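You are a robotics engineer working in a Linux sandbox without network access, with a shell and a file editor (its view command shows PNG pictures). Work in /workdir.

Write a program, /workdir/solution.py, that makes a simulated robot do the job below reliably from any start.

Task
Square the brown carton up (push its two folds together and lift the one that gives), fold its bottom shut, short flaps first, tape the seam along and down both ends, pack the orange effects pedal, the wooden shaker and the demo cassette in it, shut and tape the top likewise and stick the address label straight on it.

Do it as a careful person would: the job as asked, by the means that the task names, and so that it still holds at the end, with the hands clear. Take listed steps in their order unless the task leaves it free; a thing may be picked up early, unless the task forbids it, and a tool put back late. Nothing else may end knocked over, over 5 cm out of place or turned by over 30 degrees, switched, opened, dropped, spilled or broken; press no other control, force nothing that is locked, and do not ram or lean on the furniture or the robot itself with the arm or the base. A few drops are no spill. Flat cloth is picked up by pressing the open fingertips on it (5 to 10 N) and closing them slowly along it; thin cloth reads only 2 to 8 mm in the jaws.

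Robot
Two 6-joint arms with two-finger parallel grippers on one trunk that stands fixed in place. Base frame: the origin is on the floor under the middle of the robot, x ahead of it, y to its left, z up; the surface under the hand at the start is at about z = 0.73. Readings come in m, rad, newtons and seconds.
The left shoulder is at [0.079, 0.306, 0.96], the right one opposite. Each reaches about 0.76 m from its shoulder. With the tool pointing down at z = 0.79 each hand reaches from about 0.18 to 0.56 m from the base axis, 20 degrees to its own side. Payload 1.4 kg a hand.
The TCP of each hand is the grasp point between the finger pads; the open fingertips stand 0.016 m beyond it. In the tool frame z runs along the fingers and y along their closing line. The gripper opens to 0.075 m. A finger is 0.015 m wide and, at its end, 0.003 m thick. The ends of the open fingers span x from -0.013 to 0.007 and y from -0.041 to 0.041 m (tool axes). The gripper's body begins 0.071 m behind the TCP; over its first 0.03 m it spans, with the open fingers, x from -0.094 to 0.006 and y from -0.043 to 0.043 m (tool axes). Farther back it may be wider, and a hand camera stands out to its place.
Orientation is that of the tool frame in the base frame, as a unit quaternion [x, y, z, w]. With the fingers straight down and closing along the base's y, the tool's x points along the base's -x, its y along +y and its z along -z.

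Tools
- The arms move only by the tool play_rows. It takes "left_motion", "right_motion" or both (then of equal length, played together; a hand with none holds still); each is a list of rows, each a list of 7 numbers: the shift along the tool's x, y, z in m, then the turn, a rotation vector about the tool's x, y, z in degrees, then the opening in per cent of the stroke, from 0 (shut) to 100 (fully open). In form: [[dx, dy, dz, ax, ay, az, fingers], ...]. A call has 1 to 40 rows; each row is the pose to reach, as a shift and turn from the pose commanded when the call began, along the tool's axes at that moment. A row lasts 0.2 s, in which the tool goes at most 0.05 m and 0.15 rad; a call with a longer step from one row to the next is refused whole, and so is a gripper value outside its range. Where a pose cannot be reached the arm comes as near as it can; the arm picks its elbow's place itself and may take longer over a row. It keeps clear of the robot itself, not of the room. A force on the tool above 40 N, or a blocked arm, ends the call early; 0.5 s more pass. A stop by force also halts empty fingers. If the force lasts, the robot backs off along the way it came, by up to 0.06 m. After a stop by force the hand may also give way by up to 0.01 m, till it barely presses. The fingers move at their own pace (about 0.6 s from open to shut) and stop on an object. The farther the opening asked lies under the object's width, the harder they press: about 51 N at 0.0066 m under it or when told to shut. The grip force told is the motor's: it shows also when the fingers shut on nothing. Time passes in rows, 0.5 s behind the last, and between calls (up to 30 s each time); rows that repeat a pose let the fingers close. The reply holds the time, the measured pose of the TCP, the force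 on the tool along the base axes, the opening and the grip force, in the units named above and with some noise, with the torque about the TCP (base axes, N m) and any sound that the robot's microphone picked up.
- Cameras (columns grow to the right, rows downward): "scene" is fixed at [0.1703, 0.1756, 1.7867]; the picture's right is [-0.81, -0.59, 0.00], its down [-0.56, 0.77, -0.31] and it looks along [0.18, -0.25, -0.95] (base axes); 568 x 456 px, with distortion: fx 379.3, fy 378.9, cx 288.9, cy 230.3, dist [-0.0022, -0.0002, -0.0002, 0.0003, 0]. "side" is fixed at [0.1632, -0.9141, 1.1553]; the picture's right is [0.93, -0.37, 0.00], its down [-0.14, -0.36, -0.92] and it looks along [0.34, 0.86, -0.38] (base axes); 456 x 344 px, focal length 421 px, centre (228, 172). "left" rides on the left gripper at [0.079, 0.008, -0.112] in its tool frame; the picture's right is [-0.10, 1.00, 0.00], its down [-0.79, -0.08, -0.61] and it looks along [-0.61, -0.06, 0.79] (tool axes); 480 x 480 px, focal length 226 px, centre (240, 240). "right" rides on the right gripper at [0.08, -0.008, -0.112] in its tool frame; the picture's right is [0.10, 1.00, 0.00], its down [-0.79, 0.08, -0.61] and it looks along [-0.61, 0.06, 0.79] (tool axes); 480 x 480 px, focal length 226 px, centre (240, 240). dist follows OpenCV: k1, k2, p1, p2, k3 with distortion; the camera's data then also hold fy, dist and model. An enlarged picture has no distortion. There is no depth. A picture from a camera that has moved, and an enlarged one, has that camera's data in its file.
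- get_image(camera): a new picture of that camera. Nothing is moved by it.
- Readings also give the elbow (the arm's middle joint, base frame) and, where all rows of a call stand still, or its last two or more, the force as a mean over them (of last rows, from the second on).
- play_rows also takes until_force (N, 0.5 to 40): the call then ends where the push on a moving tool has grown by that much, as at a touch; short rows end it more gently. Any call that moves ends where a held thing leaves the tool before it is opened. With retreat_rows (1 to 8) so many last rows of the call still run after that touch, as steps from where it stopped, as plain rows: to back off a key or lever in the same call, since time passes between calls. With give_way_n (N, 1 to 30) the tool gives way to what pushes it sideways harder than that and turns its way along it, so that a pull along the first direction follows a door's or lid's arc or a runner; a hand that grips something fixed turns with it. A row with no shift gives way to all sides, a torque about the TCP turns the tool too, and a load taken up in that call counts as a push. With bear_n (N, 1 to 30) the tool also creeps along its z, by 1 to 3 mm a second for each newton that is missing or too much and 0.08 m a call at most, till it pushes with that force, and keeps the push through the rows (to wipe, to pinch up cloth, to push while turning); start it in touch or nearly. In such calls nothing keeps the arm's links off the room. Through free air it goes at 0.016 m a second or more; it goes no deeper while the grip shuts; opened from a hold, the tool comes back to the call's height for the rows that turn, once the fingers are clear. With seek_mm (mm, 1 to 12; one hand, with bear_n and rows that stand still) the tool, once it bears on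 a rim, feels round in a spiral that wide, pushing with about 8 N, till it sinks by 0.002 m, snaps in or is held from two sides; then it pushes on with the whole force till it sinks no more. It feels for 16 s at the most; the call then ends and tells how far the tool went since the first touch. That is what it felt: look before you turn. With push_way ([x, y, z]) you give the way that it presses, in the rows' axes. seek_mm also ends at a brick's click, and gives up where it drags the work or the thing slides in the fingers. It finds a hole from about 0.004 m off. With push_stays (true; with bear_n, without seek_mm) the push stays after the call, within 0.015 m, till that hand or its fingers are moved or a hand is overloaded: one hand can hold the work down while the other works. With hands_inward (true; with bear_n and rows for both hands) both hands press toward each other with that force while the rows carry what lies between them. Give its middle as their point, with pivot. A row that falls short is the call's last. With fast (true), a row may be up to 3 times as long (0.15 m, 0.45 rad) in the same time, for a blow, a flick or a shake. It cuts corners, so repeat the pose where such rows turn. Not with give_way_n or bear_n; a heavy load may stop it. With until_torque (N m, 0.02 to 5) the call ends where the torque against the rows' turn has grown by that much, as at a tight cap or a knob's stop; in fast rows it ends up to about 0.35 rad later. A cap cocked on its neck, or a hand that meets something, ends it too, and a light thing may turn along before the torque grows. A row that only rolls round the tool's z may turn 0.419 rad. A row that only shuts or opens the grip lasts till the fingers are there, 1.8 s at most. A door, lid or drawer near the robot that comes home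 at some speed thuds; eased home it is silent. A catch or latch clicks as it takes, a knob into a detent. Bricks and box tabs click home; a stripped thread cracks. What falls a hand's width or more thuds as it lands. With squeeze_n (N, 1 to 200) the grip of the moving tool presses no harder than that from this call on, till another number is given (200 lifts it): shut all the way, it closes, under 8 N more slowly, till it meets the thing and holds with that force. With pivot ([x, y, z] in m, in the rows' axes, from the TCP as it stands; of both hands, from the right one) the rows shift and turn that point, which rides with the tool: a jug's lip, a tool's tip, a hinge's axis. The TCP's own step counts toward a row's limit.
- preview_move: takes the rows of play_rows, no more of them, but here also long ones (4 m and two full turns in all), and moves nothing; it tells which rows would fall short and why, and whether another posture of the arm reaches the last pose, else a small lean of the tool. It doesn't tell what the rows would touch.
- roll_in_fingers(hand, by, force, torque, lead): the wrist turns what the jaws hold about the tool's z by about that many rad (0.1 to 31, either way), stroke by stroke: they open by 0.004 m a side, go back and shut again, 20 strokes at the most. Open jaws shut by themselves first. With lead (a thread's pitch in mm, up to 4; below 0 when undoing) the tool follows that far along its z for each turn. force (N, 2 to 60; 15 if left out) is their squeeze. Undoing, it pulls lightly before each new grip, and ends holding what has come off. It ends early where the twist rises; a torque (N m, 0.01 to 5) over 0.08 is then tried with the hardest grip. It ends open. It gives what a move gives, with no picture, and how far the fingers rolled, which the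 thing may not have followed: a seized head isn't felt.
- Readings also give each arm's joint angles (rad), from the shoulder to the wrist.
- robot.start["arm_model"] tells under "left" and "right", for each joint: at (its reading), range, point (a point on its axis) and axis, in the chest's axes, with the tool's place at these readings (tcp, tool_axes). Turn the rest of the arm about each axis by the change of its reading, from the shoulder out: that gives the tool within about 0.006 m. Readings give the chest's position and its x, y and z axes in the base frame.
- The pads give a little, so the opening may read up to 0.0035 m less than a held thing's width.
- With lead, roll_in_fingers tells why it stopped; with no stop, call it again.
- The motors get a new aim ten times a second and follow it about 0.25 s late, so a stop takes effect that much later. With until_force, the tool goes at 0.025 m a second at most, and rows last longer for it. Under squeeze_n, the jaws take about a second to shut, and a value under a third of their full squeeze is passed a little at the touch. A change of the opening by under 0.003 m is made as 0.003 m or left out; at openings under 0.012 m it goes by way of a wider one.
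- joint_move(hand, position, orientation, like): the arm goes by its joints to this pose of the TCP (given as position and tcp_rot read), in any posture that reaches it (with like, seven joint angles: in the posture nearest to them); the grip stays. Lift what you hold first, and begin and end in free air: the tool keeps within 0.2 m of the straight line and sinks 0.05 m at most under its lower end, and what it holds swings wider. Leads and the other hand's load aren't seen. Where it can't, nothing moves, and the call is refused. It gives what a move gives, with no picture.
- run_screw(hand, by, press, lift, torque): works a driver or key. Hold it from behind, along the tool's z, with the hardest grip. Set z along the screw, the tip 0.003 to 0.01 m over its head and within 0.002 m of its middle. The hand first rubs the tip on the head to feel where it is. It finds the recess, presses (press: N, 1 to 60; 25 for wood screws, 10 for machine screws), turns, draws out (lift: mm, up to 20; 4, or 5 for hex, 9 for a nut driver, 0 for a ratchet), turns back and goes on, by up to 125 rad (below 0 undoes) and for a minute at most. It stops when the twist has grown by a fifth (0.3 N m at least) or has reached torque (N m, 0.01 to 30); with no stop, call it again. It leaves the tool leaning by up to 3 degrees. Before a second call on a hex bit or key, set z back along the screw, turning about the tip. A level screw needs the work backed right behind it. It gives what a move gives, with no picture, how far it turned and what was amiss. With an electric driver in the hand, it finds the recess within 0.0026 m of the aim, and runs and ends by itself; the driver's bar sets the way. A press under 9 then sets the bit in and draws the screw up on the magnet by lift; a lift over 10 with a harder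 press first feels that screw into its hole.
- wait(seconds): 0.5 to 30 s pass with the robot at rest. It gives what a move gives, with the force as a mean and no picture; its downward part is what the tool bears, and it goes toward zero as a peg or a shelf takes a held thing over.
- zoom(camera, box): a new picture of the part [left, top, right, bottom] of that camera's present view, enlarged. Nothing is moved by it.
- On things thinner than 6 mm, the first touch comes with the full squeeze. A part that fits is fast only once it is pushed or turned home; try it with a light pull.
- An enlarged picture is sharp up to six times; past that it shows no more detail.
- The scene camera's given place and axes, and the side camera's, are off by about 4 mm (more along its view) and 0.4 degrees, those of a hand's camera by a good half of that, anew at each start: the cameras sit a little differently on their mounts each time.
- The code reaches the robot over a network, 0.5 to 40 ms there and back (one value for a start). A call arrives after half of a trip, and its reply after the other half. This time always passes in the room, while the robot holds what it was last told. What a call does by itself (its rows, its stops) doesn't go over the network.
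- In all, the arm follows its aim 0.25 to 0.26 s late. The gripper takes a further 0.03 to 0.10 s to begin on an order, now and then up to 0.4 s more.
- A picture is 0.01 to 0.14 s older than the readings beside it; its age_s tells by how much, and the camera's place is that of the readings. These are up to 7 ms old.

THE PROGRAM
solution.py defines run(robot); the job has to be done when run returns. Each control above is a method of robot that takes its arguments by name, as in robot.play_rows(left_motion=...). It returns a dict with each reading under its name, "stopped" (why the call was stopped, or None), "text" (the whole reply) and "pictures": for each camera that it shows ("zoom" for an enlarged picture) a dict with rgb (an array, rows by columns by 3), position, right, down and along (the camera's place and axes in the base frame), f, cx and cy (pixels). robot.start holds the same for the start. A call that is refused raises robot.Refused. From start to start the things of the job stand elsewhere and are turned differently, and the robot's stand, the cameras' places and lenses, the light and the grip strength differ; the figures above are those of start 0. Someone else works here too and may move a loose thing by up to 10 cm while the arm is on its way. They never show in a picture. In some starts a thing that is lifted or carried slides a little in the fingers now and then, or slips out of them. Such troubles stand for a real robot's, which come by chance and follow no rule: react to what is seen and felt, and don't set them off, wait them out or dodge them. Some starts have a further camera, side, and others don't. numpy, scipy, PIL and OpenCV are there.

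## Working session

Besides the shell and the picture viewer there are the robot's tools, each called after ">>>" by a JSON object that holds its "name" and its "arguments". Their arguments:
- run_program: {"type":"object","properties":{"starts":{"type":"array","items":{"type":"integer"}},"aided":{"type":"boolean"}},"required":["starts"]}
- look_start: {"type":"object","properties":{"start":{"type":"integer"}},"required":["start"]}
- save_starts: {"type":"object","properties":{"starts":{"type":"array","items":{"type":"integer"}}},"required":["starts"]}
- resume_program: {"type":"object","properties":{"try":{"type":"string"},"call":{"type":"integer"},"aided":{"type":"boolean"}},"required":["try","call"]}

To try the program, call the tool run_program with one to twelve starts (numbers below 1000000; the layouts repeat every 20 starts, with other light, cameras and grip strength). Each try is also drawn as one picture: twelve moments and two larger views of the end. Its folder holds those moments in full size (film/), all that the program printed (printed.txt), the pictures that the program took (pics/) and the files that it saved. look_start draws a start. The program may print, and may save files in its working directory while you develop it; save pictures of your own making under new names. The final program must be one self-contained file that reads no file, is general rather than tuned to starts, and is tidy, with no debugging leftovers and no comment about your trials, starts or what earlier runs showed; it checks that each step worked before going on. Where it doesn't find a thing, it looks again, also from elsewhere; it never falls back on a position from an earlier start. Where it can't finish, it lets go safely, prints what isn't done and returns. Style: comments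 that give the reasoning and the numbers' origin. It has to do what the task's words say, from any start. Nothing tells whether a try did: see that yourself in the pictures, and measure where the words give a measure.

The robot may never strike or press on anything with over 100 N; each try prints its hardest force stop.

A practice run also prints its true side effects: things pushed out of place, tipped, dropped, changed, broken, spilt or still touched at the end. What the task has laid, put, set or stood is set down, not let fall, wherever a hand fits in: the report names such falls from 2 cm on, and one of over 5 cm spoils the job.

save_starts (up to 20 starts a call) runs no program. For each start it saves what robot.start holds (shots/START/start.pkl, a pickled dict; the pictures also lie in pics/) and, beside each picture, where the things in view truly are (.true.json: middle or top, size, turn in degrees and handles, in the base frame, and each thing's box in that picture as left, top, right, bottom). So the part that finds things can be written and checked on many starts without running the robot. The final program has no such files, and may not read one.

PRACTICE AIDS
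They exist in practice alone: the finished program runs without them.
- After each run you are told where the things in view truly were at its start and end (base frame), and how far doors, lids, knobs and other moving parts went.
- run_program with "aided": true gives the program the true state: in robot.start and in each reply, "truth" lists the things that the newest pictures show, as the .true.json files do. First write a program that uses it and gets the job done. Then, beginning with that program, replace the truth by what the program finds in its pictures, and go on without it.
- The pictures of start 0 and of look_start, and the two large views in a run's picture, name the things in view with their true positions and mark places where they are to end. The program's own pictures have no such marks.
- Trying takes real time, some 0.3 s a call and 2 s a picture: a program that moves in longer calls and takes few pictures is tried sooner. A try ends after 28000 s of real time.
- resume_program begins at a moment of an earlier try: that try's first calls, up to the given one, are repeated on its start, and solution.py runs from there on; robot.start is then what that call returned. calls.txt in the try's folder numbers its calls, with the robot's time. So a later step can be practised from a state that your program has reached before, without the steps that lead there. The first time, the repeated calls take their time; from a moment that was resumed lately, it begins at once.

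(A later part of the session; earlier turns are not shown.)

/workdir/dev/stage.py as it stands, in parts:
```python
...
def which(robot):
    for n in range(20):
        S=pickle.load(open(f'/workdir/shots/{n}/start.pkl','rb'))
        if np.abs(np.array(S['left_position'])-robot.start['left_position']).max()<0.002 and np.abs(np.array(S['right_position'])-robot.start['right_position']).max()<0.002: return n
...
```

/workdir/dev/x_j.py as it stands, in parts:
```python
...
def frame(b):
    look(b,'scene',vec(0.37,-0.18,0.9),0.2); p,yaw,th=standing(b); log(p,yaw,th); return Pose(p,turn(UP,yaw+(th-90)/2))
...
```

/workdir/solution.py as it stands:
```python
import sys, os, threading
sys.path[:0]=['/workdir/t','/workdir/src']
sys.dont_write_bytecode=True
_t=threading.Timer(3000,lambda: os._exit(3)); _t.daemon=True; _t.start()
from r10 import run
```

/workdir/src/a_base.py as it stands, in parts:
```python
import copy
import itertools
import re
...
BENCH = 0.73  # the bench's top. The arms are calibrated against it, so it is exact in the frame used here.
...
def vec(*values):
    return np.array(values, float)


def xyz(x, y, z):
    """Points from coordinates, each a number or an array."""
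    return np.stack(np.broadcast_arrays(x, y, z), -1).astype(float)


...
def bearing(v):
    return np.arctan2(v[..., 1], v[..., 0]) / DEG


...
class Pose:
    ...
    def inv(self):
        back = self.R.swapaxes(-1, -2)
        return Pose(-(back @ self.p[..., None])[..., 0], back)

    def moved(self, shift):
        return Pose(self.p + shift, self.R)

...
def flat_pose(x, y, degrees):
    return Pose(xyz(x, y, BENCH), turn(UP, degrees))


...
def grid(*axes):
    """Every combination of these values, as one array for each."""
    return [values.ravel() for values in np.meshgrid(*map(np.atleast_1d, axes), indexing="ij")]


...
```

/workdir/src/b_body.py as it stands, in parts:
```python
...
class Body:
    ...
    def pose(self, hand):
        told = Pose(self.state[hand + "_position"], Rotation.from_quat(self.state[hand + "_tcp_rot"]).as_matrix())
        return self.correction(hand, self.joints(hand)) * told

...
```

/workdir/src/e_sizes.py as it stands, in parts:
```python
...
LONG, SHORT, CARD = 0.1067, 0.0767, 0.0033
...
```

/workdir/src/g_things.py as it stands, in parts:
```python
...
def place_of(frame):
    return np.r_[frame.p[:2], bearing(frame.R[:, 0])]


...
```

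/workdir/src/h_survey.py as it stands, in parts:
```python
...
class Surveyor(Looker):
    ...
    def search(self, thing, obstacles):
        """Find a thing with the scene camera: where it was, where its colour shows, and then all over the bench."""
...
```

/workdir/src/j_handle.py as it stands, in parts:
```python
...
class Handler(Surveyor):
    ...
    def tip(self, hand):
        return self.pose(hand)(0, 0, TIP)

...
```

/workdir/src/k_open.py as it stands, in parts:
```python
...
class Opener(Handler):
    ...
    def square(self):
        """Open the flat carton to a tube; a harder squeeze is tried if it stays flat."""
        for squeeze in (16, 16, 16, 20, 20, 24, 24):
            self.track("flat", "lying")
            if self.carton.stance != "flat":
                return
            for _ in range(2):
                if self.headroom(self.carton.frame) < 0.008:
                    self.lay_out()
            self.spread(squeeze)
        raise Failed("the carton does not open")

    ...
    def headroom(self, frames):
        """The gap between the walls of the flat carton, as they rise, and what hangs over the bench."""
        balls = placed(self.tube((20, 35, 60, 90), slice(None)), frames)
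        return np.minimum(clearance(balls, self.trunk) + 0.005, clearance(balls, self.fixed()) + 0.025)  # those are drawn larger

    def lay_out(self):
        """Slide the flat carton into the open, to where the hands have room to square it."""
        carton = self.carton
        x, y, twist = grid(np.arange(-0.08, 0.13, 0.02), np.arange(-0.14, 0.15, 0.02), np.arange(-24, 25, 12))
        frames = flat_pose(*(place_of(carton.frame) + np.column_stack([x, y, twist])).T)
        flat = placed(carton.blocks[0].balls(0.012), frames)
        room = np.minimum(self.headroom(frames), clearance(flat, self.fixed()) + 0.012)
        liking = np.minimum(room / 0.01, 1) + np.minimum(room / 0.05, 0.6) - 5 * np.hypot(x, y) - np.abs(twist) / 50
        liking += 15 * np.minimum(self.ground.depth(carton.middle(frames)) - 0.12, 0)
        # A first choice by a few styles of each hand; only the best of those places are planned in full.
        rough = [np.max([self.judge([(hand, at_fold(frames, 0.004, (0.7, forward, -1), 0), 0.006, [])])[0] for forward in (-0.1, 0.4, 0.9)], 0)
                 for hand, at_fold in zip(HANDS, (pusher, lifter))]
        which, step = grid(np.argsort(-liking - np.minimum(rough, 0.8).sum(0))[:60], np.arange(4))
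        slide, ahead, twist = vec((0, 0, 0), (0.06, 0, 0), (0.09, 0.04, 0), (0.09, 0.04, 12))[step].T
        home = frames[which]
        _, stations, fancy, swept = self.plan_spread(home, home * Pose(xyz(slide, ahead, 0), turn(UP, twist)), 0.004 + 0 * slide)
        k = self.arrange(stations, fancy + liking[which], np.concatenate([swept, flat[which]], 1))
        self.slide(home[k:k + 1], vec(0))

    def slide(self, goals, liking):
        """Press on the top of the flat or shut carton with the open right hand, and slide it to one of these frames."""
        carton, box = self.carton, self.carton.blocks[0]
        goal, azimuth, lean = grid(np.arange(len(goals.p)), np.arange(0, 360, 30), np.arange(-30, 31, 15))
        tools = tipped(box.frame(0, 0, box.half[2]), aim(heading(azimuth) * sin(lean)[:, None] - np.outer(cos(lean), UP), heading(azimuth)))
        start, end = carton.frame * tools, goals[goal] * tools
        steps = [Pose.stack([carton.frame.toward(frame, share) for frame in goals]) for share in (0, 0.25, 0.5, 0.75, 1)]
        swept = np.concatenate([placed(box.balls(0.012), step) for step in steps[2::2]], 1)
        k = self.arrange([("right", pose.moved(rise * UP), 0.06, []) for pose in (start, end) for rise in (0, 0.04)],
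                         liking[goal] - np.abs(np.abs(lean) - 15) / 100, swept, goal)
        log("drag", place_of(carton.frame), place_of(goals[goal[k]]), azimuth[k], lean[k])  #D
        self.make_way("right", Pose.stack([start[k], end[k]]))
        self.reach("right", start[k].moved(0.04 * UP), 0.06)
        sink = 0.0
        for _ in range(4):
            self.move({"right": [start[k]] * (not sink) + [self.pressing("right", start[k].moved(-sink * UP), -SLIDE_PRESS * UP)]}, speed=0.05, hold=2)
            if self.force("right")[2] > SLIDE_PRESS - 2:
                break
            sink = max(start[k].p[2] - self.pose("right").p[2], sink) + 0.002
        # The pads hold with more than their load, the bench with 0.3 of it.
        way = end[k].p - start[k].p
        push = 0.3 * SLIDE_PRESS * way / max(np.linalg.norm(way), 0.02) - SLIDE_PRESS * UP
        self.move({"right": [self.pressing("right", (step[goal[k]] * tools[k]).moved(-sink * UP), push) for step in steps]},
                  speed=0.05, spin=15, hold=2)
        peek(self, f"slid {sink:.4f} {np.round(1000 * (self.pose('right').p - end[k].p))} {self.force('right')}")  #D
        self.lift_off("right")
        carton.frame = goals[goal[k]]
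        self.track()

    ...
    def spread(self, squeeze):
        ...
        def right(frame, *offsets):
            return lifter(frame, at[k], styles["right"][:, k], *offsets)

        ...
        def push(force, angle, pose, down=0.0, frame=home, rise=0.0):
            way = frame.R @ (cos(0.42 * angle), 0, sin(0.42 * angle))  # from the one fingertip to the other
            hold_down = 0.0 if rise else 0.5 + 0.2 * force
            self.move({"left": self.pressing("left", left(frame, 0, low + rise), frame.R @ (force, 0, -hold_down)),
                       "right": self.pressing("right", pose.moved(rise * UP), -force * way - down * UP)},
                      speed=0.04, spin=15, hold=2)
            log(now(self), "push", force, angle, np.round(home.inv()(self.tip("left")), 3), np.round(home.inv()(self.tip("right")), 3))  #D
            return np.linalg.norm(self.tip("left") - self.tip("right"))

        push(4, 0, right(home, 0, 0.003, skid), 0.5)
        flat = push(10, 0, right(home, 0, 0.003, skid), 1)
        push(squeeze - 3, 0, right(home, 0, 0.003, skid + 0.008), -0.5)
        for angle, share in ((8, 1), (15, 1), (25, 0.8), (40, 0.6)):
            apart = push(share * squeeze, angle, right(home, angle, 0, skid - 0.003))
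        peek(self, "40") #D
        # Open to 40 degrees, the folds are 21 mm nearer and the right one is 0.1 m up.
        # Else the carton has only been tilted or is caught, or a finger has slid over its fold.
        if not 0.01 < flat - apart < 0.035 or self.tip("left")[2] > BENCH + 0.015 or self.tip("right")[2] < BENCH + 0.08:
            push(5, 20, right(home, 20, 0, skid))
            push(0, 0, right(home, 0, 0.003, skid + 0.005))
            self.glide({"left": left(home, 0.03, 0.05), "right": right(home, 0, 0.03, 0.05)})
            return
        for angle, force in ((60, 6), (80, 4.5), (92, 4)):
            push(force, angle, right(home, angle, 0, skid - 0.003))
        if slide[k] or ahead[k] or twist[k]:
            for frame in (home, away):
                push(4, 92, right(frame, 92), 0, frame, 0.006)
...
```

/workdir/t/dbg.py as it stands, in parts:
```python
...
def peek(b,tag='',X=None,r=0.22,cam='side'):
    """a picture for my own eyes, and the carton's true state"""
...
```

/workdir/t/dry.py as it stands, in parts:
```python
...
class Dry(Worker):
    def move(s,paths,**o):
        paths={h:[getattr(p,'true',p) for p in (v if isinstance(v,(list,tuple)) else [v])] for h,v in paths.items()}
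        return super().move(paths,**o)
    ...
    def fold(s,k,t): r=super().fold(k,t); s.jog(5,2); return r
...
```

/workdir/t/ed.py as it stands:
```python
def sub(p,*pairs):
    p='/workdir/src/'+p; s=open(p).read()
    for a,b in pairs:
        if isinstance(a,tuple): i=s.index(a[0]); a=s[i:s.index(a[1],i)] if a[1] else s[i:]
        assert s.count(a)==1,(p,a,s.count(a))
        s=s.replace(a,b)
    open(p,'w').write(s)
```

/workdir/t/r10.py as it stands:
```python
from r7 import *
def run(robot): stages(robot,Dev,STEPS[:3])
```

```bash
cd /workdir/t; cat > /tmp/e1.py <<'EOF'
from ed import sub
sub('a_base.py',("import copy\n","import contextlib\nimport copy\n"))
sub('k_open.py',
("""            for _ in range(2):
                if self.headroom(self.carton.frame) < 0.008:
                    self.lay_out()
""","""            if self.headroom(self.carton.frame) < 0.005:
                with contextlib.suppress(Cramped):  # a flap that only brushes something bends out of its way
                    self.lay_out()
"""),
("(16, 16, 16, 20, 20, 24, 24)","(16, 16, 20, 20, 24, 24)"),
("""        x, y, twist = grid(np.arange(-0.08, 0.13, 0.02), np.arange(-0.14, 0.15, 0.02), np.arange(-24, 25, 12))
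        frames = flat_pose(*(place_of(carton.frame) + np.column_stack([x, y, twist])).T)
""","""        x, y = grid(np.arange(-0.08, 0.135, 0.01), np.arange(-0.16, 0.165, 0.01))
        frames = carton.frame.moved(xyz(x, y, 0))
"""),
("- 5 * np.hypot(x, y) - np.abs(twist) / 50","- 5 * np.hypot(x, y)"),
("""        self.slide(home[k:k + 1], vec(0))
""","""        if np.hypot(x, y)[which[k]] > 0.005:
            self.slide(home[k:k + 1], vec(0))
"""),
('''        """Press on the top of the flat or shut carton with the open right hand, and slide it to one of these frames."""
        carton, box = self.carton, self.carton.blocks[0]
''','''        """Press on the top of the flat or shut carton with the open right hand, and slide it to the place of one of these
        frames. It can't be turned so: the hand is never so level that both fingers bear."""
        carton, box = self.carton, self.carton.blocks[0]
        liking = liking - np.abs(bearing((carton.frame.inv() * goals).R[..., 0])) / 15
        goals = carton.frame.moved(goals.p - carton.frame.p)
'''),
("""                  speed=0.05, spin=15, hold=2)
        peek(self, f"slid""","""                  speed=0.05, hold=2)
        for _ in range(2):
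            miss = (end[k].p - self.pose("right").p) * (1, 1, 0)
            if np.linalg.norm(miss) > 0.004:
                self.move({"right": self.cmd["right"].moved(np.clip(miss, -0.015, 0.015))}, speed=0.05, hold=2)
        peek(self, f"slid"""),
("""            return np.linalg.norm(self.tip("left") - self.tip("right"))
""","""            return (self.tip("right") - self.tip("left")) @ frame.R
"""),
("flat = push(10, 0, right(home, 0, 0.003, skid), 1)","flat = push(10, 0, right(home, 0, 0.003, skid), 1)"),
("""        # Open to 40 degrees, the folds are 21 mm nearer and the right one is 0.1 m up.
        # Else the carton has only been tilted or is caught, or a finger has slid over its fold.
        if not 0.01 < flat - apart < 0.035 or self.tip("left")[2] > BENCH + 0.015 or self.tip("right")[2] < BENCH + 0.08:
""","""        # The right fold has risen by 0.1 m on a circle about its wall's foot. It is 15 mm outside of that if the carton
        # has only been tilted; else the carton is caught, or a finger has slid over its fold.
        radius = np.linalg.norm((apart - flat)[::2] + (2 * SHORT, 0))
        log("radius", radius)  #D
        if not -0.012 < radius - 2 * SHORT < 0.008 or self.tip("left")[2] > BENCH + 0.015 or self.tip("right")[2] < BENCH + 0.08:
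"""))
EOF
python3 /tmp/e1.py; cat ../src/e_sizes.py; grep -n "def moved" -A5 ../src/a_base.py;  grep -n "class Pose" -A22 ../src/a_base.py; python3 - <<'EOF'
import re,glob,numpy as np
R=[]
for f in sorted(glob.glob('/workdir/runs/0[89]*/log.txt')+glob.glob('/workdir/runs/10*/log.txt')):
    L=[l for l in open(f) if ' push ' in l]
    flat=None
    for i,l in enumerate(L):
        m=re.search(r'push (\S+) (\S+) \[(.*?)\] \[(.*?)\]',l)
        if not m: continue
        a=np.array(m[3].split(),float); b=np.array(m[4].split(),float)
        if m[1]=='10' and m[2]=='0': flat=b-a
        if m[2]=='40' and flat is not None:
            d=(b-a)-flat
            nxt=re.search(r'push (\S+) (\S+)',L[i+1])[2] if i+1<len(L) else '?'
            R.append((round(np.hypot(d[0]+.15,d[2]),4),nxt,round(np.linalg.norm(flat)-np.linalg.norm(b-a),3),f.split('/')[3]))
R.sort()
print(len(R)); print([r[:3] for r in R if r[1]!='60']); print([r[0] for r in R if r[1]=='60'])
EOF
```

```text
from d_sight import *

# The carton, measured on pictures of it: half the distance between its walls' mid-planes, the card's thickness.
LONG, SHORT, CARD = 0.1067, 0.0767, 0.0033
# Half the height of the walls: to the hinges of the long flaps, and to those of the short ones. The flaps' length.
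RIM, LOW_RIM, FLAP = 0.051, 0.047, 0.0755

# The flat carton in the frame of its lowest wall (x from fold to fold, y toward its top flaps): four walls with flaps.
FLAT = [span(xs, (-half, half), zs).corners()
        for (x0, x1), rim, inset, zs in (((-0.105, 0.105), RIM, 0.002, (0, 0.0033)),
                                         ((0.105, 0.255), LOW_RIM, 0.004, (0.001, 0.0065)),
                                         ((-0.105, 0.045), LOW_RIM, 0.004, (0.0045, 0.009)),
                                         ((0.045, 0.255), RIM, 0.002, (0.009, 0.0123)))
        for xs, half in (((x0, x1), rim), ((x0 + inset, x1 - inset), rim + FLAP))]
104:    def moved(self, shift):
105-        return Pose(self.p + shift, self.R)
106-
107-    def turned(self, axis, degrees, about=None):
108-        about = self.p if about is None else about
109-        R = turn(axis, degrees)
77:class Pose:
78-    """A rigid frame, or a stack of them: origin p and axes R (as columns)."""
79-
80-    def __init__(self, p=(0, 0, 0), R=None):
81-        p, R = np.array(p, float), np.eye(3) if R is None else np.array(R, float)
82-        self.p, self.R = p + 0 * R[..., 0], R + 0 * p[..., None]
83-
84-    @staticmethod
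85-    def stack(poses):
86-        return Pose([pose.p for pose in poses], [pose.R for pose in poses])
87-
88-    def __getitem__(self, index):
89-        return Pose(self.p[index], self.R[index])
90-
91-    def __mul__(self, other):
92-        return Pose(self.p + (self.R @ other.p[..., None])[..., 0], self.R @ other.R)
93-
94-    def __call__(self, *point):
95-        """Points given in this frame, in the parent frame."""
96-        points = np.asarray(point[0] if len(point) == 1 else point, float)
97-        origin = self.p[..., None, :] if self.p.ndim > 1 and points.ndim > 1 else self.p
98-        return points @ self.R.swapaxes(-1, -2) + origin
99-
68
[(np.float64(0.0684), '20', np.float64(0.116)), (np.float64(0.0689), '20', np.float64(0.085)), (np.float64(0.074), '20', np.float64(0.127)), (np.float64(0.0942), '20', np.float64(0.079)), (np.float64(0.1011), '20', np.float64(0.069)), (np.float64(0.1105), '20', np.float64(0.089)), (np.float64(0.1352), '20', np.float64(-0.003)), (np.float64(0.1435), '20', np.float64(0.013)), (np.float64(0.1438), '20', np.float64(0.014)), (np.float64(0.146), '20', np.float64(0.049)), (np.float64(0.148), '20', np.float64(0.011)), (np.float64(0.15), '20', np.float64(0.0)), (np.float64(0.15), '20', np.float64(-0.0)), (np.float64(0.15), '20', np.float64(-0.0)), (np.float64(0.1503), '20', np.float64(-0.0)), (np.float64(0.1517), '20', np.float64(0.01)), (np.float64(0.1529), '20', np.float64(0.007)), (np.float64(0.1538), '20', np.float64(0.006)), (np.float64(0.1598), '20', np.float64(0.003)), (np.float64(0.1616), '20', np.float64(0.001)), (np.float64(0.1618), '20', np.float64(0.002)), (np.float64(0.1618), '20', np.float64(0.002)), (np.float64(0.1619), '20', np.float64(0.0)), (np.float64(0.1622), '20', np.float64(0.001)), (np.float64(0.1633), '20',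 np.float64(-0.001))]
[np.float64(0.1412), np.float64(0.1457), np.float64(0.1458), np.float64(0.1459), np.float64(0.1465), np.float64(0.1465), np.float64(0.1471), np.float64(0.1472), np.float64(0.1472), np.float64(0.1472), np.float64(0.1472), np.float64(0.1472), np.float64(0.1472), np.float64(0.1474), np.float64(0.1474), np.float64(0.1474), np.float64(0.1476), np.float64(0.1476), np.float64(0.1476), np.float64(0.1478), np.float64(0.1478), np.float64(0.1478), np.float64(0.1479), np.float64(0.1479), np.float64(0.148), np.float64(0.148), np.float64(0.1481), np.float64(0.1482), np.float64(0.1482), np.float64(0.1482), np.float64(0.1482), np.float64(0.1484), np.float64(0.1484), np.float64(0.1484), np.float64(0.1485), np.float64(0.1486), np.float64(0.1487), np.float64(0.1487), np.float64(0.1488), np.float64(0.1488), np.float64(0.1502), np.float64(0.1503), np.float64(0.1504)]Traceback (most recent call last):
  File "/tmp/e1.py", line 1, in <module>
    from ed import sub
ModuleNotFoundError: No module named 'ed'
```

```bash
cd /workdir/t; sed -i 's/< radius - 2 \* SHORT < 0.008/< radius - 2 * SHORT < 0.005/; s/It is 15 mm outside/It is 12 mm outside/' /tmp/e1.py; PYTHONPATH=. python3 /tmp/e1.py; cat dry.py | head -60; (V=1 timeout 500 python3 dry.py 16 2>&1 | cut -c1-130 | head -30) & (V=1 timeout 500 python3 dry.py 11 2>&1 | cut -c1-130| head -16); wait
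```

```text
"""Planning-only run: python3 dry.py layout[:seed] ...   (V=1 for the whole log)"""
import os
os.environ['OPENBLAS_NUM_THREADS']=os.environ['OMP_NUM_THREADS']='1'
from ckl import *
import traceback, copy, resource
import q_job
from q_job import *
q_job.traceback=traceback
V=int(os.environ.get('V',0))
OUT=[]
def P(f): x=place_of(f); return f'({x[0]*1000:.0f},{x[1]*1000:.0f},{x[2]:.0f})'
def lg(*a):
    if V>1 or V and a[0] in('arrange','places','fold','spread','stand','anchor','holder','stow','label','swing'): print('    ',*a)
    if a[0]=='shift': OUT.append(f'{a[1][-6:]}:{a[2][0]}{a[3]}->({a[5][0]*1000:.0f},{a[5][1]*1000:.0f},{a[5][2]:.0f})')
    if a[0]=='TROUBLE': OUT.append('TROUBLE:'+a[1].strip().split('\n')[-1][-40:])
    if a[0]=='uncover': OUT.append(f'uncover{a[1]}/{a[2]}/{a[3]}')
    if a[0]=='spread': OUT.append(f'spread{a[4]},{a[5]},{a[6]}')
    if a[0]=='drag': OUT.append(f'drag->({a[2][0]*1000:.0f},{a[2][1]*1000:.0f},{a[2][2]:.0f})')
    if a[0]=='arrange' and a[2]<0.2: OUT.append(f'[{sys._getframe(2).f_code.co_name} {a[2]}]')
    if a[0]=='anchor' and a[1][0]<0.1: OUT.append(f'[anchor {a[1][0]}]')
    if a[0]=='holder' and a[1]<0.2: OUT.append(f'[holder {a[1]}]')
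    if a[0]=='stow' and a[4]<0.2: OUT.append(f'[stow {a[4]}]')
builtins.log=lg; builtins.carton_truth=lambda b:''
_push=Kinematics.pushing
class Dry(Worker):
    def move(s,paths,**o):
        paths={h:[getattr(p,'true',p) for p in (v if isinstance(v,(list,tuple)) else [v])] for h,v in paths.items()}
        return super().move(paths,**o)
    def force(s,h): return vec(0,0,5)
    def land(s,h,p): s.move({h:p}); return 0.0
    def allowed(s,p): return True
    def taped(s): s.tape_look=vec(2,0); return True
    def seam_contrast(s): return np.zeros((5,2))
    def labelled(s): return True
    def look(s,*a): return types.SimpleNamespace(view=types.SimpleNamespace(rgb=0))
    def hold_shut(s,top):
        try: super().hold_shut(top)
        except Failed as e:
            if 'held shut' not in str(e): raise
    def on_feeder(s): return False
    def jog(s,mm,deg):
        c=s.carton; c.frame=c.frame*Pose(np.r_[s.noise.normal(size=2)*mm/1000*s.nz,0],turn(UP,s.noise.normal()*deg*s.nz))
    def spread(s,q): super().spread(q); s.jog(8,3)
    def stand_up(s,*a): super().stand_up(*a); s.jog(8,3)
    def fold(s,k,t): r=super().fold(k,t); s.jog(5,2); return r
    def tape(s): super().tape(); s.jog(8,3)
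    def swing(s,p):
        super().swing(p); s.jog(8,2)
        if s.lie: s.carton.frame*=Pose((0,-0.11,0)); s.carton.reshape(stance='lying')
def pushing(self,pose,*loads):
    c=_push(self,pose,*loads); c.true=pose; return c
Kinematics.pushing=pushing
def state(n):
    run,ground,things=pickle.load(open(f'/workdir/st/{n}.pkl','rb'))
    b=load(run,'survey',Dry); b.ground,b.things,b.carton=ground,things,things['carton']; things['tape gun'].bother=1.2; return b
def why(b,hand,pose,opening,near):
    arm=b.arm[hand]; q,m=arm.solve(pose); balls=arm_balls(arm,q,b.carried(hand,opening))
    r={f"{o.name}.{i}:":float(clearance(balls,[o])/0.03) for i,o in enumerate(b.fixed()+b.trunk)}; r['core']=float(b.body_gap(hand,q)/0.03)
    r[f'joint{np.minimum(q-arm.low,arm.high-q).argmin()}']=float(m/0.35); r['near']=float(b.ease(hand,pose,[],[BENCH_TOP]+near,opening))+1e-6
    k=min(r,key=r.get); return f'{hand[0]}:{k}{r[k]:.2f}'
{'carton': '(322,-176,-111)', 'effects pedal': '(229,44,104)', 'cassette': '(502,-177,95)', 'tape gun': '(409,-519,20)', 'label': 
   square
     places [  0.42  -0.2  -58.  ] [ 0.28 -1.03]
     arrange 211 0.6 0.08 [0.99, 1.0, 0.91, 1.0, 1.0, 1.0]
     arrange 1 1.0 1.6 [1.0, 1.0, 1.0, 1.0]
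     arrange 69 0.99 1.59 [1.0, 1.0, 1.0, 1.0, 1.0, 1.0]
     spread 0.004 [ 1.   0.6 -1. ] [ 1.   0.6 -1. ] 0.0 0.0 0
   stand
     places [  0.42  -0.2  -58.  ] [ 1.08 -0.23]
     arrange 31 0.43 1.15 [0.85, 0.43, 1.0, 1.0, 0.82, 0.51]
     stand [  0.42  -0.2  -58.  ] [  1.   -35.    -0.03] 7
   close1
     arrange 26 0.4 1.12 [1.0, 0.8, 0.5, 0.5, 0.88, 0.4]
     fold 1 right [-1.   20.   -0.01]
     arrange 52 0.45 1.16 [1.0, 0.55, 0.54, 0.75, 0.9, 0.45]
     fold 0 right [  1.    -10.      0.025]
{'carton': '(290,-271,-58)', 'effects pedal': '(361,23,51)', 'cassette': '(508,-192,83)', 'tape gun': '(368,-578,11)', 'label': '(
   square
     places [  0.38  -0.24 -66.  ] [-0.24 -3.41]
     arrange 214 0.25 -0.2 [0.52, 1.0, 0.42, 0.43, 1.0, 1.0]
     arrange 3 0.25 1.0 [0.41, 0.41, 0.32, 0.33]
     arrange 100 0.43 1.15 [0.52, 1.0, 0.54, 0.43, 1.0, 1.0]
     spread 0.004 [ 0.7 -0.5 -1. ] [ 0.7  1.3 -1. ] 0.06 0.0 -12
   stand
     places [  0.38  -0.24 -66.  ] [ 0.56 -2.73]
     arrange 23 0.33 1.07 [0.67, 0.51, 1.0, 0.89, 0.37, 0.33]
     stand [  0.38  -0.24 -66.  ] [-1. 18.  0.] 14
   close1
     arrange 26 0.4 1.12 [1.0, 0.8, 0.5, 0.5, 0.87, 0.4]
     fold 1 right [-1.   20.   -0.01]
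     arrange 52 0.45 1.16 [1.0, 0.75, 0.74, 0.76, 0.91, 0.45]
     fold 0 right [  1.    -10.      0.025]
     arrange 15 0.38 1.11 [1.0, 0.58, 0.38, 0.83, 1.0, 1.0]
     fold 2 left [-1.   30.   -0.08]
     arrange 451 0.69 1.35 [0.72, 0.69]
     arrange 135 0.48 1.18 [1.0, 0.96, 0.48, 0.52, 0.81, 0.81]
     fold 3 right [ 1.    0.   -0.08]
     places [  0.38  -0.24 -66.  ] [0.56 0.56]
     places [  0.38  -0.24 -66.  ] [ 0.56 -2.73]
   seal1
     arrange 0 0.35 1.08 [1.0, 1.0, 0.83, 0.35, 1.0, 1.0, 1.0]
     holder 0.87 [ 0.71 -0.   -0.71]
     anchor [0.65] [  0.075 -45.     65.    -30.   ]
   turn
     arrange 0 0.17 0.69 [1.0, 1.0, 0.99, 1.0, 1.0, 1.0, 0.84, 1.0]
     swing [array([ 0.94, -0.17, -0.3 ]), array([-0.64,  0.48, -0.6 ])]
```

```bash
cd /workdir; cat build.py; cat src/HEAD.txt; python3 build.py; wc solution.py; python3 -c "import ast;ast.parse(open('solution.py').read())"; python3 -m pyflakes solution.py 2>&1 | head -20; grep -n "log(\|peek(\|#D" solution.py | head
```

```text
"""Concatenate src/*.py into one self-contained file."""
import glob, re, sys
parts=[]
for f in sorted(glob.glob('/workdir/src/[a-z]_*.py')):
    lines=[l for l in open(f).read().split('\n') if not l.rstrip().endswith('#D') and not re.match(r'from [a-z]_\w+ import \*',l)]
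    parts.append('\n'.join(lines).strip('\n'))
head=open('/workdir/src/HEAD.txt').read()
open(sys.argv[1] if len(sys.argv)>1 else '/workdir/solution.py','w').write(head+'\n\n\n'.join(parts)+'\n')
"""Squares a flat carton up, tapes its bottom, packs three things, tapes its top and labels it.

The file builds up in layers: geometry and the arms' kinematics; the robot's controls; planning round obstacles; seeing;
the things of the job; and then one class for each stage of the work. Lengths are in m, angles in degrees unless they
are a joint's, forces in N.
"""
  2859  19165 155668 solution.py
python3.13: No module named pyflakes
656:    logs = np.log(cv2.GaussianBlur(rgb.astype(np.float32), (0, 0), 0.8) + 4)
```

>>> {"name": "run_program", "arguments": {"starts": [43,45,48,50], "aided": false}}

```text
start 43: the program ran to its end; ended at 741 s after 401 calls; force stops 0; side effects: none; picture: runs/104_start43/film.png
truly, at the start (base frame, m): brown carton middle [0.425, -0.185, 0.732], turned -90.0 degrees; orange effects pedal middle [0.465, 0.059, 0.749], turned 99.0 degrees; brown carton inside top [0.38, -0.185, 0.808], turned -90.0 degrees; wooden shaker middle [0.466, -0.027, 0.748], turned 109.0 degrees; demo cassette middle [0.61, -0.137, 0.765], turned -70.0 degrees; address label middle [0.582, 0.065, 0.805], turned -83.0 degrees; woofer middle [0.365, 0.365, 0.759], turned -90.0 degrees; brass thumb nut middle [0.345, 0.463, 0.737], turned -90.0 degrees; brass thumb nut middle [0.4, 0.463, 0.737], turned -90.0 degrees; woofer ring middle [0.365, 0.245, 0.735], turned -90.0 degrees; brown carton back bottom flap middle [0.336, -0.335, 0.741], turned to 0.0 degrees (shut 90.0, open 0.0); brown carton front bottom flap middle [0.336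, -0.185, 0.732], turned to 0.0 degrees (shut 90.0, open 0.0); brown carton left bottom flap middle [0.34, -0.155, 0.738], turned to 0.0 degrees (shut 90.0, open 0.0); brown carton right bottom flap middle [0.34, -0.365, 0.734], turned to -0.0 degrees (shut 90.0, open 0.0); brown carton back wall middle [0.425, -0.335, 0.741], turned to 178.0 degrees (shut 90.0, open 0.0); plywood frame middle [0.54, 0.385, 0.742], turned 0.0 degrees
truly, at the end (base frame, m): brown carton middle [0.345, -0.269, 0.856], turned -52.0 degrees; orange effects pedal middle [0.465, 0.059, 0.749], turned 99.0 degrees; brown carton inside top [0.405, -0.222, 0.901], turned -52.0 degrees; wooden shaker middle [0.466, -0.027, 0.748], turned 109.0 degrees; demo cassette middle [0.61, -0.137, 0.765], turned -70.0 degrees; address label middle [0.582, 0.065, 0.805], turned -83.0 degrees; brown carton front bottom flap middle [0.375, -0.246, 0.907], turned to 90.3 degrees (shut 90.0, open 0.0); woofer middle [0.365, 0.365, 0.759], turned -90.0 degrees; woofer ring middle [0.365, 0.245, 0.735], turned -90.0 degrees; brown carton right bottom flap middle [0.451, -0.277, 0.903], turned to 90.0 degrees (shut 90.0, open 0.0); brown carton left bottom flap middle [0.364, -0.171, 0.901], turned to 93.8 degrees (shut 90.0, open 0.0); brown carton right wall middle [0.474, -0.308, 0.856], turned to 87.5 degrees (shut 90.0, open 0.0); brown carton back bottom flap middle [0.44, -0.203, 0.907], turned to 90.3 degrees (shut 90.0, open 0.0); plywood frame middle [0.54, 0.385, 0.742], turned 0.0 degrees; brown carton front top flap middle [0.345, -0.269, 0.768], turned to -0.2 degrees (shut 90.0, open 0.0); grey baffle middle [0.54, 0.238, 0.741], turned 0.0 degrees
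truly, parts that move: brown carton back bottom flap turns from 90 (shut) to 0 (open) degrees: 0 at the start, -5.3 to 90.3 on the way, 90.3 at the end; brown carton front bottom flap turns from 90 (shut) to 0 (open) degrees: 0 at the start, -0.1 to 90.4 on the way, 90.3 at the end; brown carton left bottom flap turns from 90 (shut) to 0 (open) degrees: 0 at the start, 0 to 167.6 on the way, 93.8 at the end; brown carton right bottom flap turns from 90 (shut) to 0 (open) degrees: -0 at the start, -0 to 134.9 on the way, 90 at the end; brown carton back wall turns from 90 (shut) to 0 (open) degrees: 178 at the start, 45.2 to 178 on the way, 92.5 at the end; brown carton left wall turns from 90 (shut) to 0 (open) degrees: 2 at the start, 2 to 134.8 on the way, 87.5 at the end; brown carton right wall turns from 90 (shut) to 0 (open) degrees: 2 at the start, 2 to 134.8 on the way, 87.5 at the end; brown carton left top flap turns from 90 (shut) to 0 (open) degrees: 0 at the start, 0 to 0 on the way, 0 at the end
Stopped, because there is no room for the hands. Not done: tape the bottom; turn it over; pack the effects pedal; pack the shaker; pack the cassette; fold its top shut; tape the top; stick the label on; put the tape gun back.

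start 45: the program ran to its end; ended at 1096 s after 609 calls; force stops 0; side effects: wooden shaker was let fall 2 cm into its place; picture: runs/104_start45/film.png
truly, at the start (base frame, m): orange effects pedal middle [0.336, 0.144, 0.749], turned 178.0 degrees; brown carton inside top [0.43, -0.085, 0.808], turned -90.0 degrees; wooden shaker middle [0.465, 0.149, 0.748], turned -112.0 degrees; demo cassette middle [0.665, -0.16, 0.765], turned -88.0 degrees; address label middle [0.6, 0.155, 0.805], turned -90.0 degrees; brown carton back bottom flap middle [0.386, -0.235, 0.741], turned to 0.0 degrees (shut 90.0, open 0.0); brown carton right bottom flap middle [0.39, -0.265, 0.734], turned to -0.0 degrees (shut 90.0, open 0.0); brown carton front bottom flap middle [0.386, -0.085, 0.732], turned to 0.0 degrees (shut 90.0, open 0.0); brown carton back wall middle [0.475, -0.235, 0.741], turned to 178.0 degrees (shut 90.0, open 0.0); brown carton left bottom flap middle [0.39, -0.055, 0.738], turned to 0.0 degrees (shut 90.0, open 0.0); brown carton right wall middle [0.475, -0.265, 0.734], turned to 2.0 degrees (shut 90.0, open 0.0); brown carton left wall middle [0.475, -0.055, 0.738], turned to 2.0 degrees (shut 90.0, open 0.0); brown carton back top flap middle [0.564, -0.235, 0.741], turned to 0.0 degrees (shut 90.0, open 0.0); woofer ring middle [0.415, 0.345, 0.735], turned -90.0 degrees; brown carton right top flap middle [0.56, -0.265, 0.734], turned to -0.0 degrees (shut 90.0, open 0.0); brown carton front top flap middle [0.564, -0.085, 0.732], turned to 0.0 degrees (shut 90.0, open 0.0)
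truly, at the end (base frame, m): brown carton middle [0.537, -0.112, 0.782], turned -50.0 degrees; orange effects pedal middle [0.497, -0.207, 0.757], turned 133.0 degrees; brown carton inside top [0.478, -0.161, 0.738], turned -50.0 degrees; wooden shaker middle [0.459, -0.154, 0.754], turned 131.0 degrees; demo cassette middle [0.484, -0.172, 0.768], turned -139.0 degrees; address label middle [0.455, -0.177, 0.836], turned -140.0 degrees; woofer ring middle [0.415, 0.345, 0.735], turned -90.0 degrees; woofer middle [0.415, 0.465, 0.759], turned -90.0 degrees; grey baffle middle [0.59, 0.338, 0.741], turned 0.0 degrees; brown carton back wall middle [0.42, -0.212, 0.782], turned to 91.0 degrees (shut 90.0, open 0.0); label feeder middle [0.626, 0.155, 0.767], turned -90.0 degrees; brown carton back top flap middle [0.45, -0.188, 0.833], turned to 90.0 degrees (shut 90.0, open 0.0); plywood frame middle [0.59, 0.485, 0.742], turned 0.0 degrees; red tape gun middle [0.518, -0.468, 0.759], turned 9.0 degrees; brown carton right top flap middle [0.522, -0.215, 0.829], turned to 89.9 degrees (shut 90.0, open 0.0); brown carton left top flap middle [0.435, -0.109, 0.825], turned to 95.7 degrees (shut 90.0, open 0.0)
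truly, parts that move: brown carton back bottom flap turns from 90 (shut) to 0 (open) degrees: 0 at the start, -4.3 to 90.3 on the way, 90 at the end; brown carton right bottom flap turns from 90 (shut) to 0 (open) degrees: -0 at the start, -0 to 136.7 on the way, 89.7 at the end; brown carton front bottom flap turns from 90 (shut) to 0 (open) degrees: 0 at the start, -1.8 to 90.5 on the way, 90 at the end; brown carton back wall turns from 90 (shut) to 0 (open) degrees: 178 at the start, 45 to 178 on the way, 91 at the end; brown carton left bottom flap turns from 90 (shut) to 0 (open) degrees: 0 at the start, 0 to 169.6 on the way, 89.7 at the end; brown carton right wall turns from 90 (shut) to 0 (open) degrees: 2 at the start, 2 to 135 on the way, 89 at the end; brown carton left wall turns from 90 (shut) to 0 (open) degrees: 2 at the start, 2 to 135 on the way, 89 at the end; brown carton back top flap turns from 90 (shut) to 0 (open) degrees: 0 at the start, -3.1 to 90.5 on the way, 90 at the end
The carton is packed, taped and labelled.

start 48: the program ran to its end; ended at 1102 s after 613 calls; force stops 0; side effects: none; picture: runs/104_start48/film.png
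truly, at the start (base frame, m): brown carton middle [0.375, -0.085, 0.732], turned -90.0 degrees; orange effects pedal middle [0.306, 0.097, 0.749], turned -114.0 degrees; brown carton inside top [0.33, -0.085, 0.808], turned -90.0 degrees; wooden shaker middle [0.576, -0.005, 0.748], turned 108.0 degrees; demo cassette middle [0.565, -0.16, 0.765], turned -88.0 degrees; address label middle [0.5, 0.155, 0.805], turned -90.0 degrees; brown carton back wall middle [0.375, -0.235, 0.741], turned to 178.0 degrees (shut 90.0, open 0.0); brown carton back bottom flap middle [0.286, -0.235, 0.741], turned to 0.0 degrees (shut 90.0, open 0.0); brown carton back top flap middle [0.464, -0.235, 0.741], turned to 0.0 degrees (shut 90.0, open 0.0); brown carton front bottom flap middle [0.286, -0.085, 0.732], turned to 0.0 degrees (shut 90.0, open 0.0); brown carton left bottom flap middle [0.29, -0.055, 0.738], turned to 0.0 degrees (shut 90.0, open 0.0); brown carton left wall middle [0.375, -0.055, 0.738], turned to 2.0 degrees (shut 90.0, open 0.0); brown carton front top flap middle [0.464, -0.085, 0.732], turned to 0.0 degrees (shut 90.0, open 0.0); brown carton left top flap middle [0.46, -0.055, 0.738], turned to 0.0 degrees (shut 90.0, open 0.0); red tape gun middle [0.424, -0.471, 0.759], turned 10.0 degrees; label feeder middle [0.526, 0.155, 0.767], turned -90.0 degrees
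truly, at the end (base frame, m): brown carton middle [0.501, -0.159, 0.782], turned -55.0 degrees; orange effects pedal middle [0.453, -0.25, 0.757], turned 124.0 degrees; brown carton inside top [0.438, -0.203, 0.738], turned -55.0 degrees; wooden shaker middle [0.421, -0.192, 0.754], turned 125.0 degrees; demo cassette middle [0.442, -0.212, 0.768], turned -145.0 degrees; address label middle [0.412, -0.218, 0.835], turned -146.0 degrees; woofer ring middle [0.315, 0.345, 0.735], turned -90.0 degrees; grey baffle middle [0.49, 0.338, 0.741], turned 0.0 degrees; label feeder middle [0.526, 0.155, 0.767], turned -90.0 degrees; plywood frame middle [0.49, 0.485, 0.742], turned 0.0 degrees; red tape gun middle [0.426, -0.471, 0.759], turned 10.0 degrees; brown carton back wall middle [0.375, -0.247, 0.782], turned to 90.3 degrees (shut 90.0, open 0.0); brown carton back top flap middle [0.406, -0.225, 0.833], turned to 90.1 degrees (shut 90.0, open 0.0); brown carton right top flap middle [0.477, -0.26, 0.829], turned to 89.9 degrees (shut 90.0, open 0.0)
truly, parts that move: brown carton back wall turns from 90 (shut) to 0 (open) degrees: 178 at the start, 45 to 178 on the way, 90.3 at the end; brown carton back bottom flap turns from 90 (shut) to 0 (open) degrees: 0 at the start, -3.5 to 90.3 on the way, 90 at the end; brown carton back top flap turns from 90 (shut) to 0 (open) degrees: 0 at the start, -3.6 to 90.3 on the way, 90.1 at the end; brown carton front bottom flap turns from 90 (shut) to 0 (open) degrees: 0 at the start, 0 to 90.3 on the way, 90 at the end; brown carton left bottom flap turns from 90 (shut) to 0 (open) degrees: 0 at the start, -0.1 to 165.6 on the way, 89.7 at the end; brown carton left wall turns from 90 (shut) to 0 (open) degrees: 2 at the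 start, 2 to 135 on the way, 89.7 at the end; brown carton front top flap turns from 90 (shut) to 0 (open) degrees: 0 at the start, -0.5 to 90.3 on the way, 90.2 at the end; brown carton left top flap turns from 90 (shut) to 0 (open) degrees: 0 at the start, 0 to 165.6 on the way, 93.4 at the end
The carton is packed, taped and labelled.

start 50: the program ran to its end; ended at 1109 s after 624 calls; force stops 0; side effects: none; picture: runs/104_start50/film.png
truly, at the start (base frame, m): brown carton middle [0.398, -0.132, 0.732], turned -78.0 degrees; orange effects pedal middle [0.405, 0.043, 0.749], turned -101.0 degrees; brown carton inside top [0.355, -0.141, 0.808], turned -78.0 degrees; wooden shaker middle [0.478, 0.159, 0.748], turned 162.0 degrees; demo cassette middle [0.706, -0.099, 0.765], turned -105.0 degrees; address label middle [0.63, 0.071, 0.805], turned -78.0 degrees; brown carton back bottom flap middle [0.342, -0.296, 0.741], turned to 0.0 degrees (shut 90.0, open 0.0); brown carton front bottom flap middle [0.311, -0.15, 0.732], turned to 0.0 degrees (shut 90.0, open 0.0); brown carton left bottom flap middle [0.309, -0.119, 0.738], turned to 0.0 degrees (shut 90.0, open 0.0); woofer middle [0.415, 0.415, 0.759], turned -90.0 degrees; brown carton back wall middle [0.429, -0.278, 0.741], turned to 178.0 degrees (shut 90.0, open 0.0); brown carton right bottom flap middle [0.352, -0.325, 0.734], turned to -0.0 degrees (shut 90.0, open 0.0); brown carton left wall middle [0.392, -0.102, 0.738], turned to 2.0 degrees (shut 90.0, open 0.0); brass thumb nut middle [0.395, 0.513, 0.737], turned -90.0 degrees; brown carton right wall middle [0.435, -0.308, 0.734], turned to 2.0 degrees (shut 90.0, open 0.0); brass thumb nut middle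 [0.45, 0.513, 0.737], turned -90.0 degrees
truly, at the end (base frame, m): brown carton middle [0.507, -0.131, 0.782], turned -55.0 degrees; orange effects pedal middle [0.453, -0.221, 0.757], turned -56.0 degrees; brown carton inside top [0.444, -0.174, 0.738], turned -55.0 degrees; wooden shaker middle [0.423, -0.162, 0.754], turned 125.0 degrees; demo cassette middle [0.444, -0.187, 0.768], turned -146.0 degrees; address label middle [0.422, -0.187, 0.835], turned -146.0 degrees; woofer ring middle [0.415, 0.295, 0.735], turned -90.0 degrees; woofer middle [0.415, 0.415, 0.759], turned -90.0 degrees; brown carton back top flap middle [0.413, -0.198, 0.833], turned to 90.1 degrees (shut 90.0, open 0.0); brown carton back wall middle [0.382, -0.22, 0.782], turned to 90.8 degrees (shut 90.0, open 0.0); brass thumb nut middle [0.395, 0.513, 0.737], turned -90.0 degrees; grey baffle middle [0.59, 0.288, 0.741], turned 0.0 degrees; brass thumb nut middle [0.45, 0.513, 0.737], turned -90.0 degrees; brown carton right top flap middle [0.483, -0.232, 0.829], turned to 89.9 degrees (shut 90.0, open 0.0); plywood frame middle [0.59, 0.435, 0.742], turned 0.0 degrees; brown carton left top flap middle [0.406, -0.118, 0.827], turned to 93.7 degrees (shut 90.0, open 0.0)
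truly, parts that move: brown carton back bottom flap turns from 90 (shut) to 0 (open) degrees: 0 at the start, -4.9 to 90.3 on the way, 90 at the end; brown carton front bottom flap turns from 90 (shut) to 0 (open) degrees: 0 at the start, -0.1 to 90.4 on the way, 90 at the end; brown carton left bottom flap turns from 90 (shut) to 0 (open) degrees: 0 at the start, 0 to 167.8 on the way, 89.7 at the end; brown carton back wall turns from 90 (shut) to 0 (open) degrees: 178 at the start, 45 to 178 on the way, 90.8 at the end; brown carton right bottom flap turns from 90 (shut) to 0 (open) degrees: -0 at the start, -0 to 131.8 on the way, 89.7 at the end; brown carton left wall turns from 90 (shut) to 0 (open) degrees: 2 at the start, 2 to 135 on the way, 89.2 at the end; brown carton right wall turns from 90 (shut) to 0 (open) degrees: 2 at the start, 2 to 135 on the way, 89.2 at the end; brown carton back top flap turns from 90 (shut) to 0 (open) degrees: 0 at the start, -3 to 90.3 on the way, 90.1 at the end
The carton is packed, taped and labelled.
```

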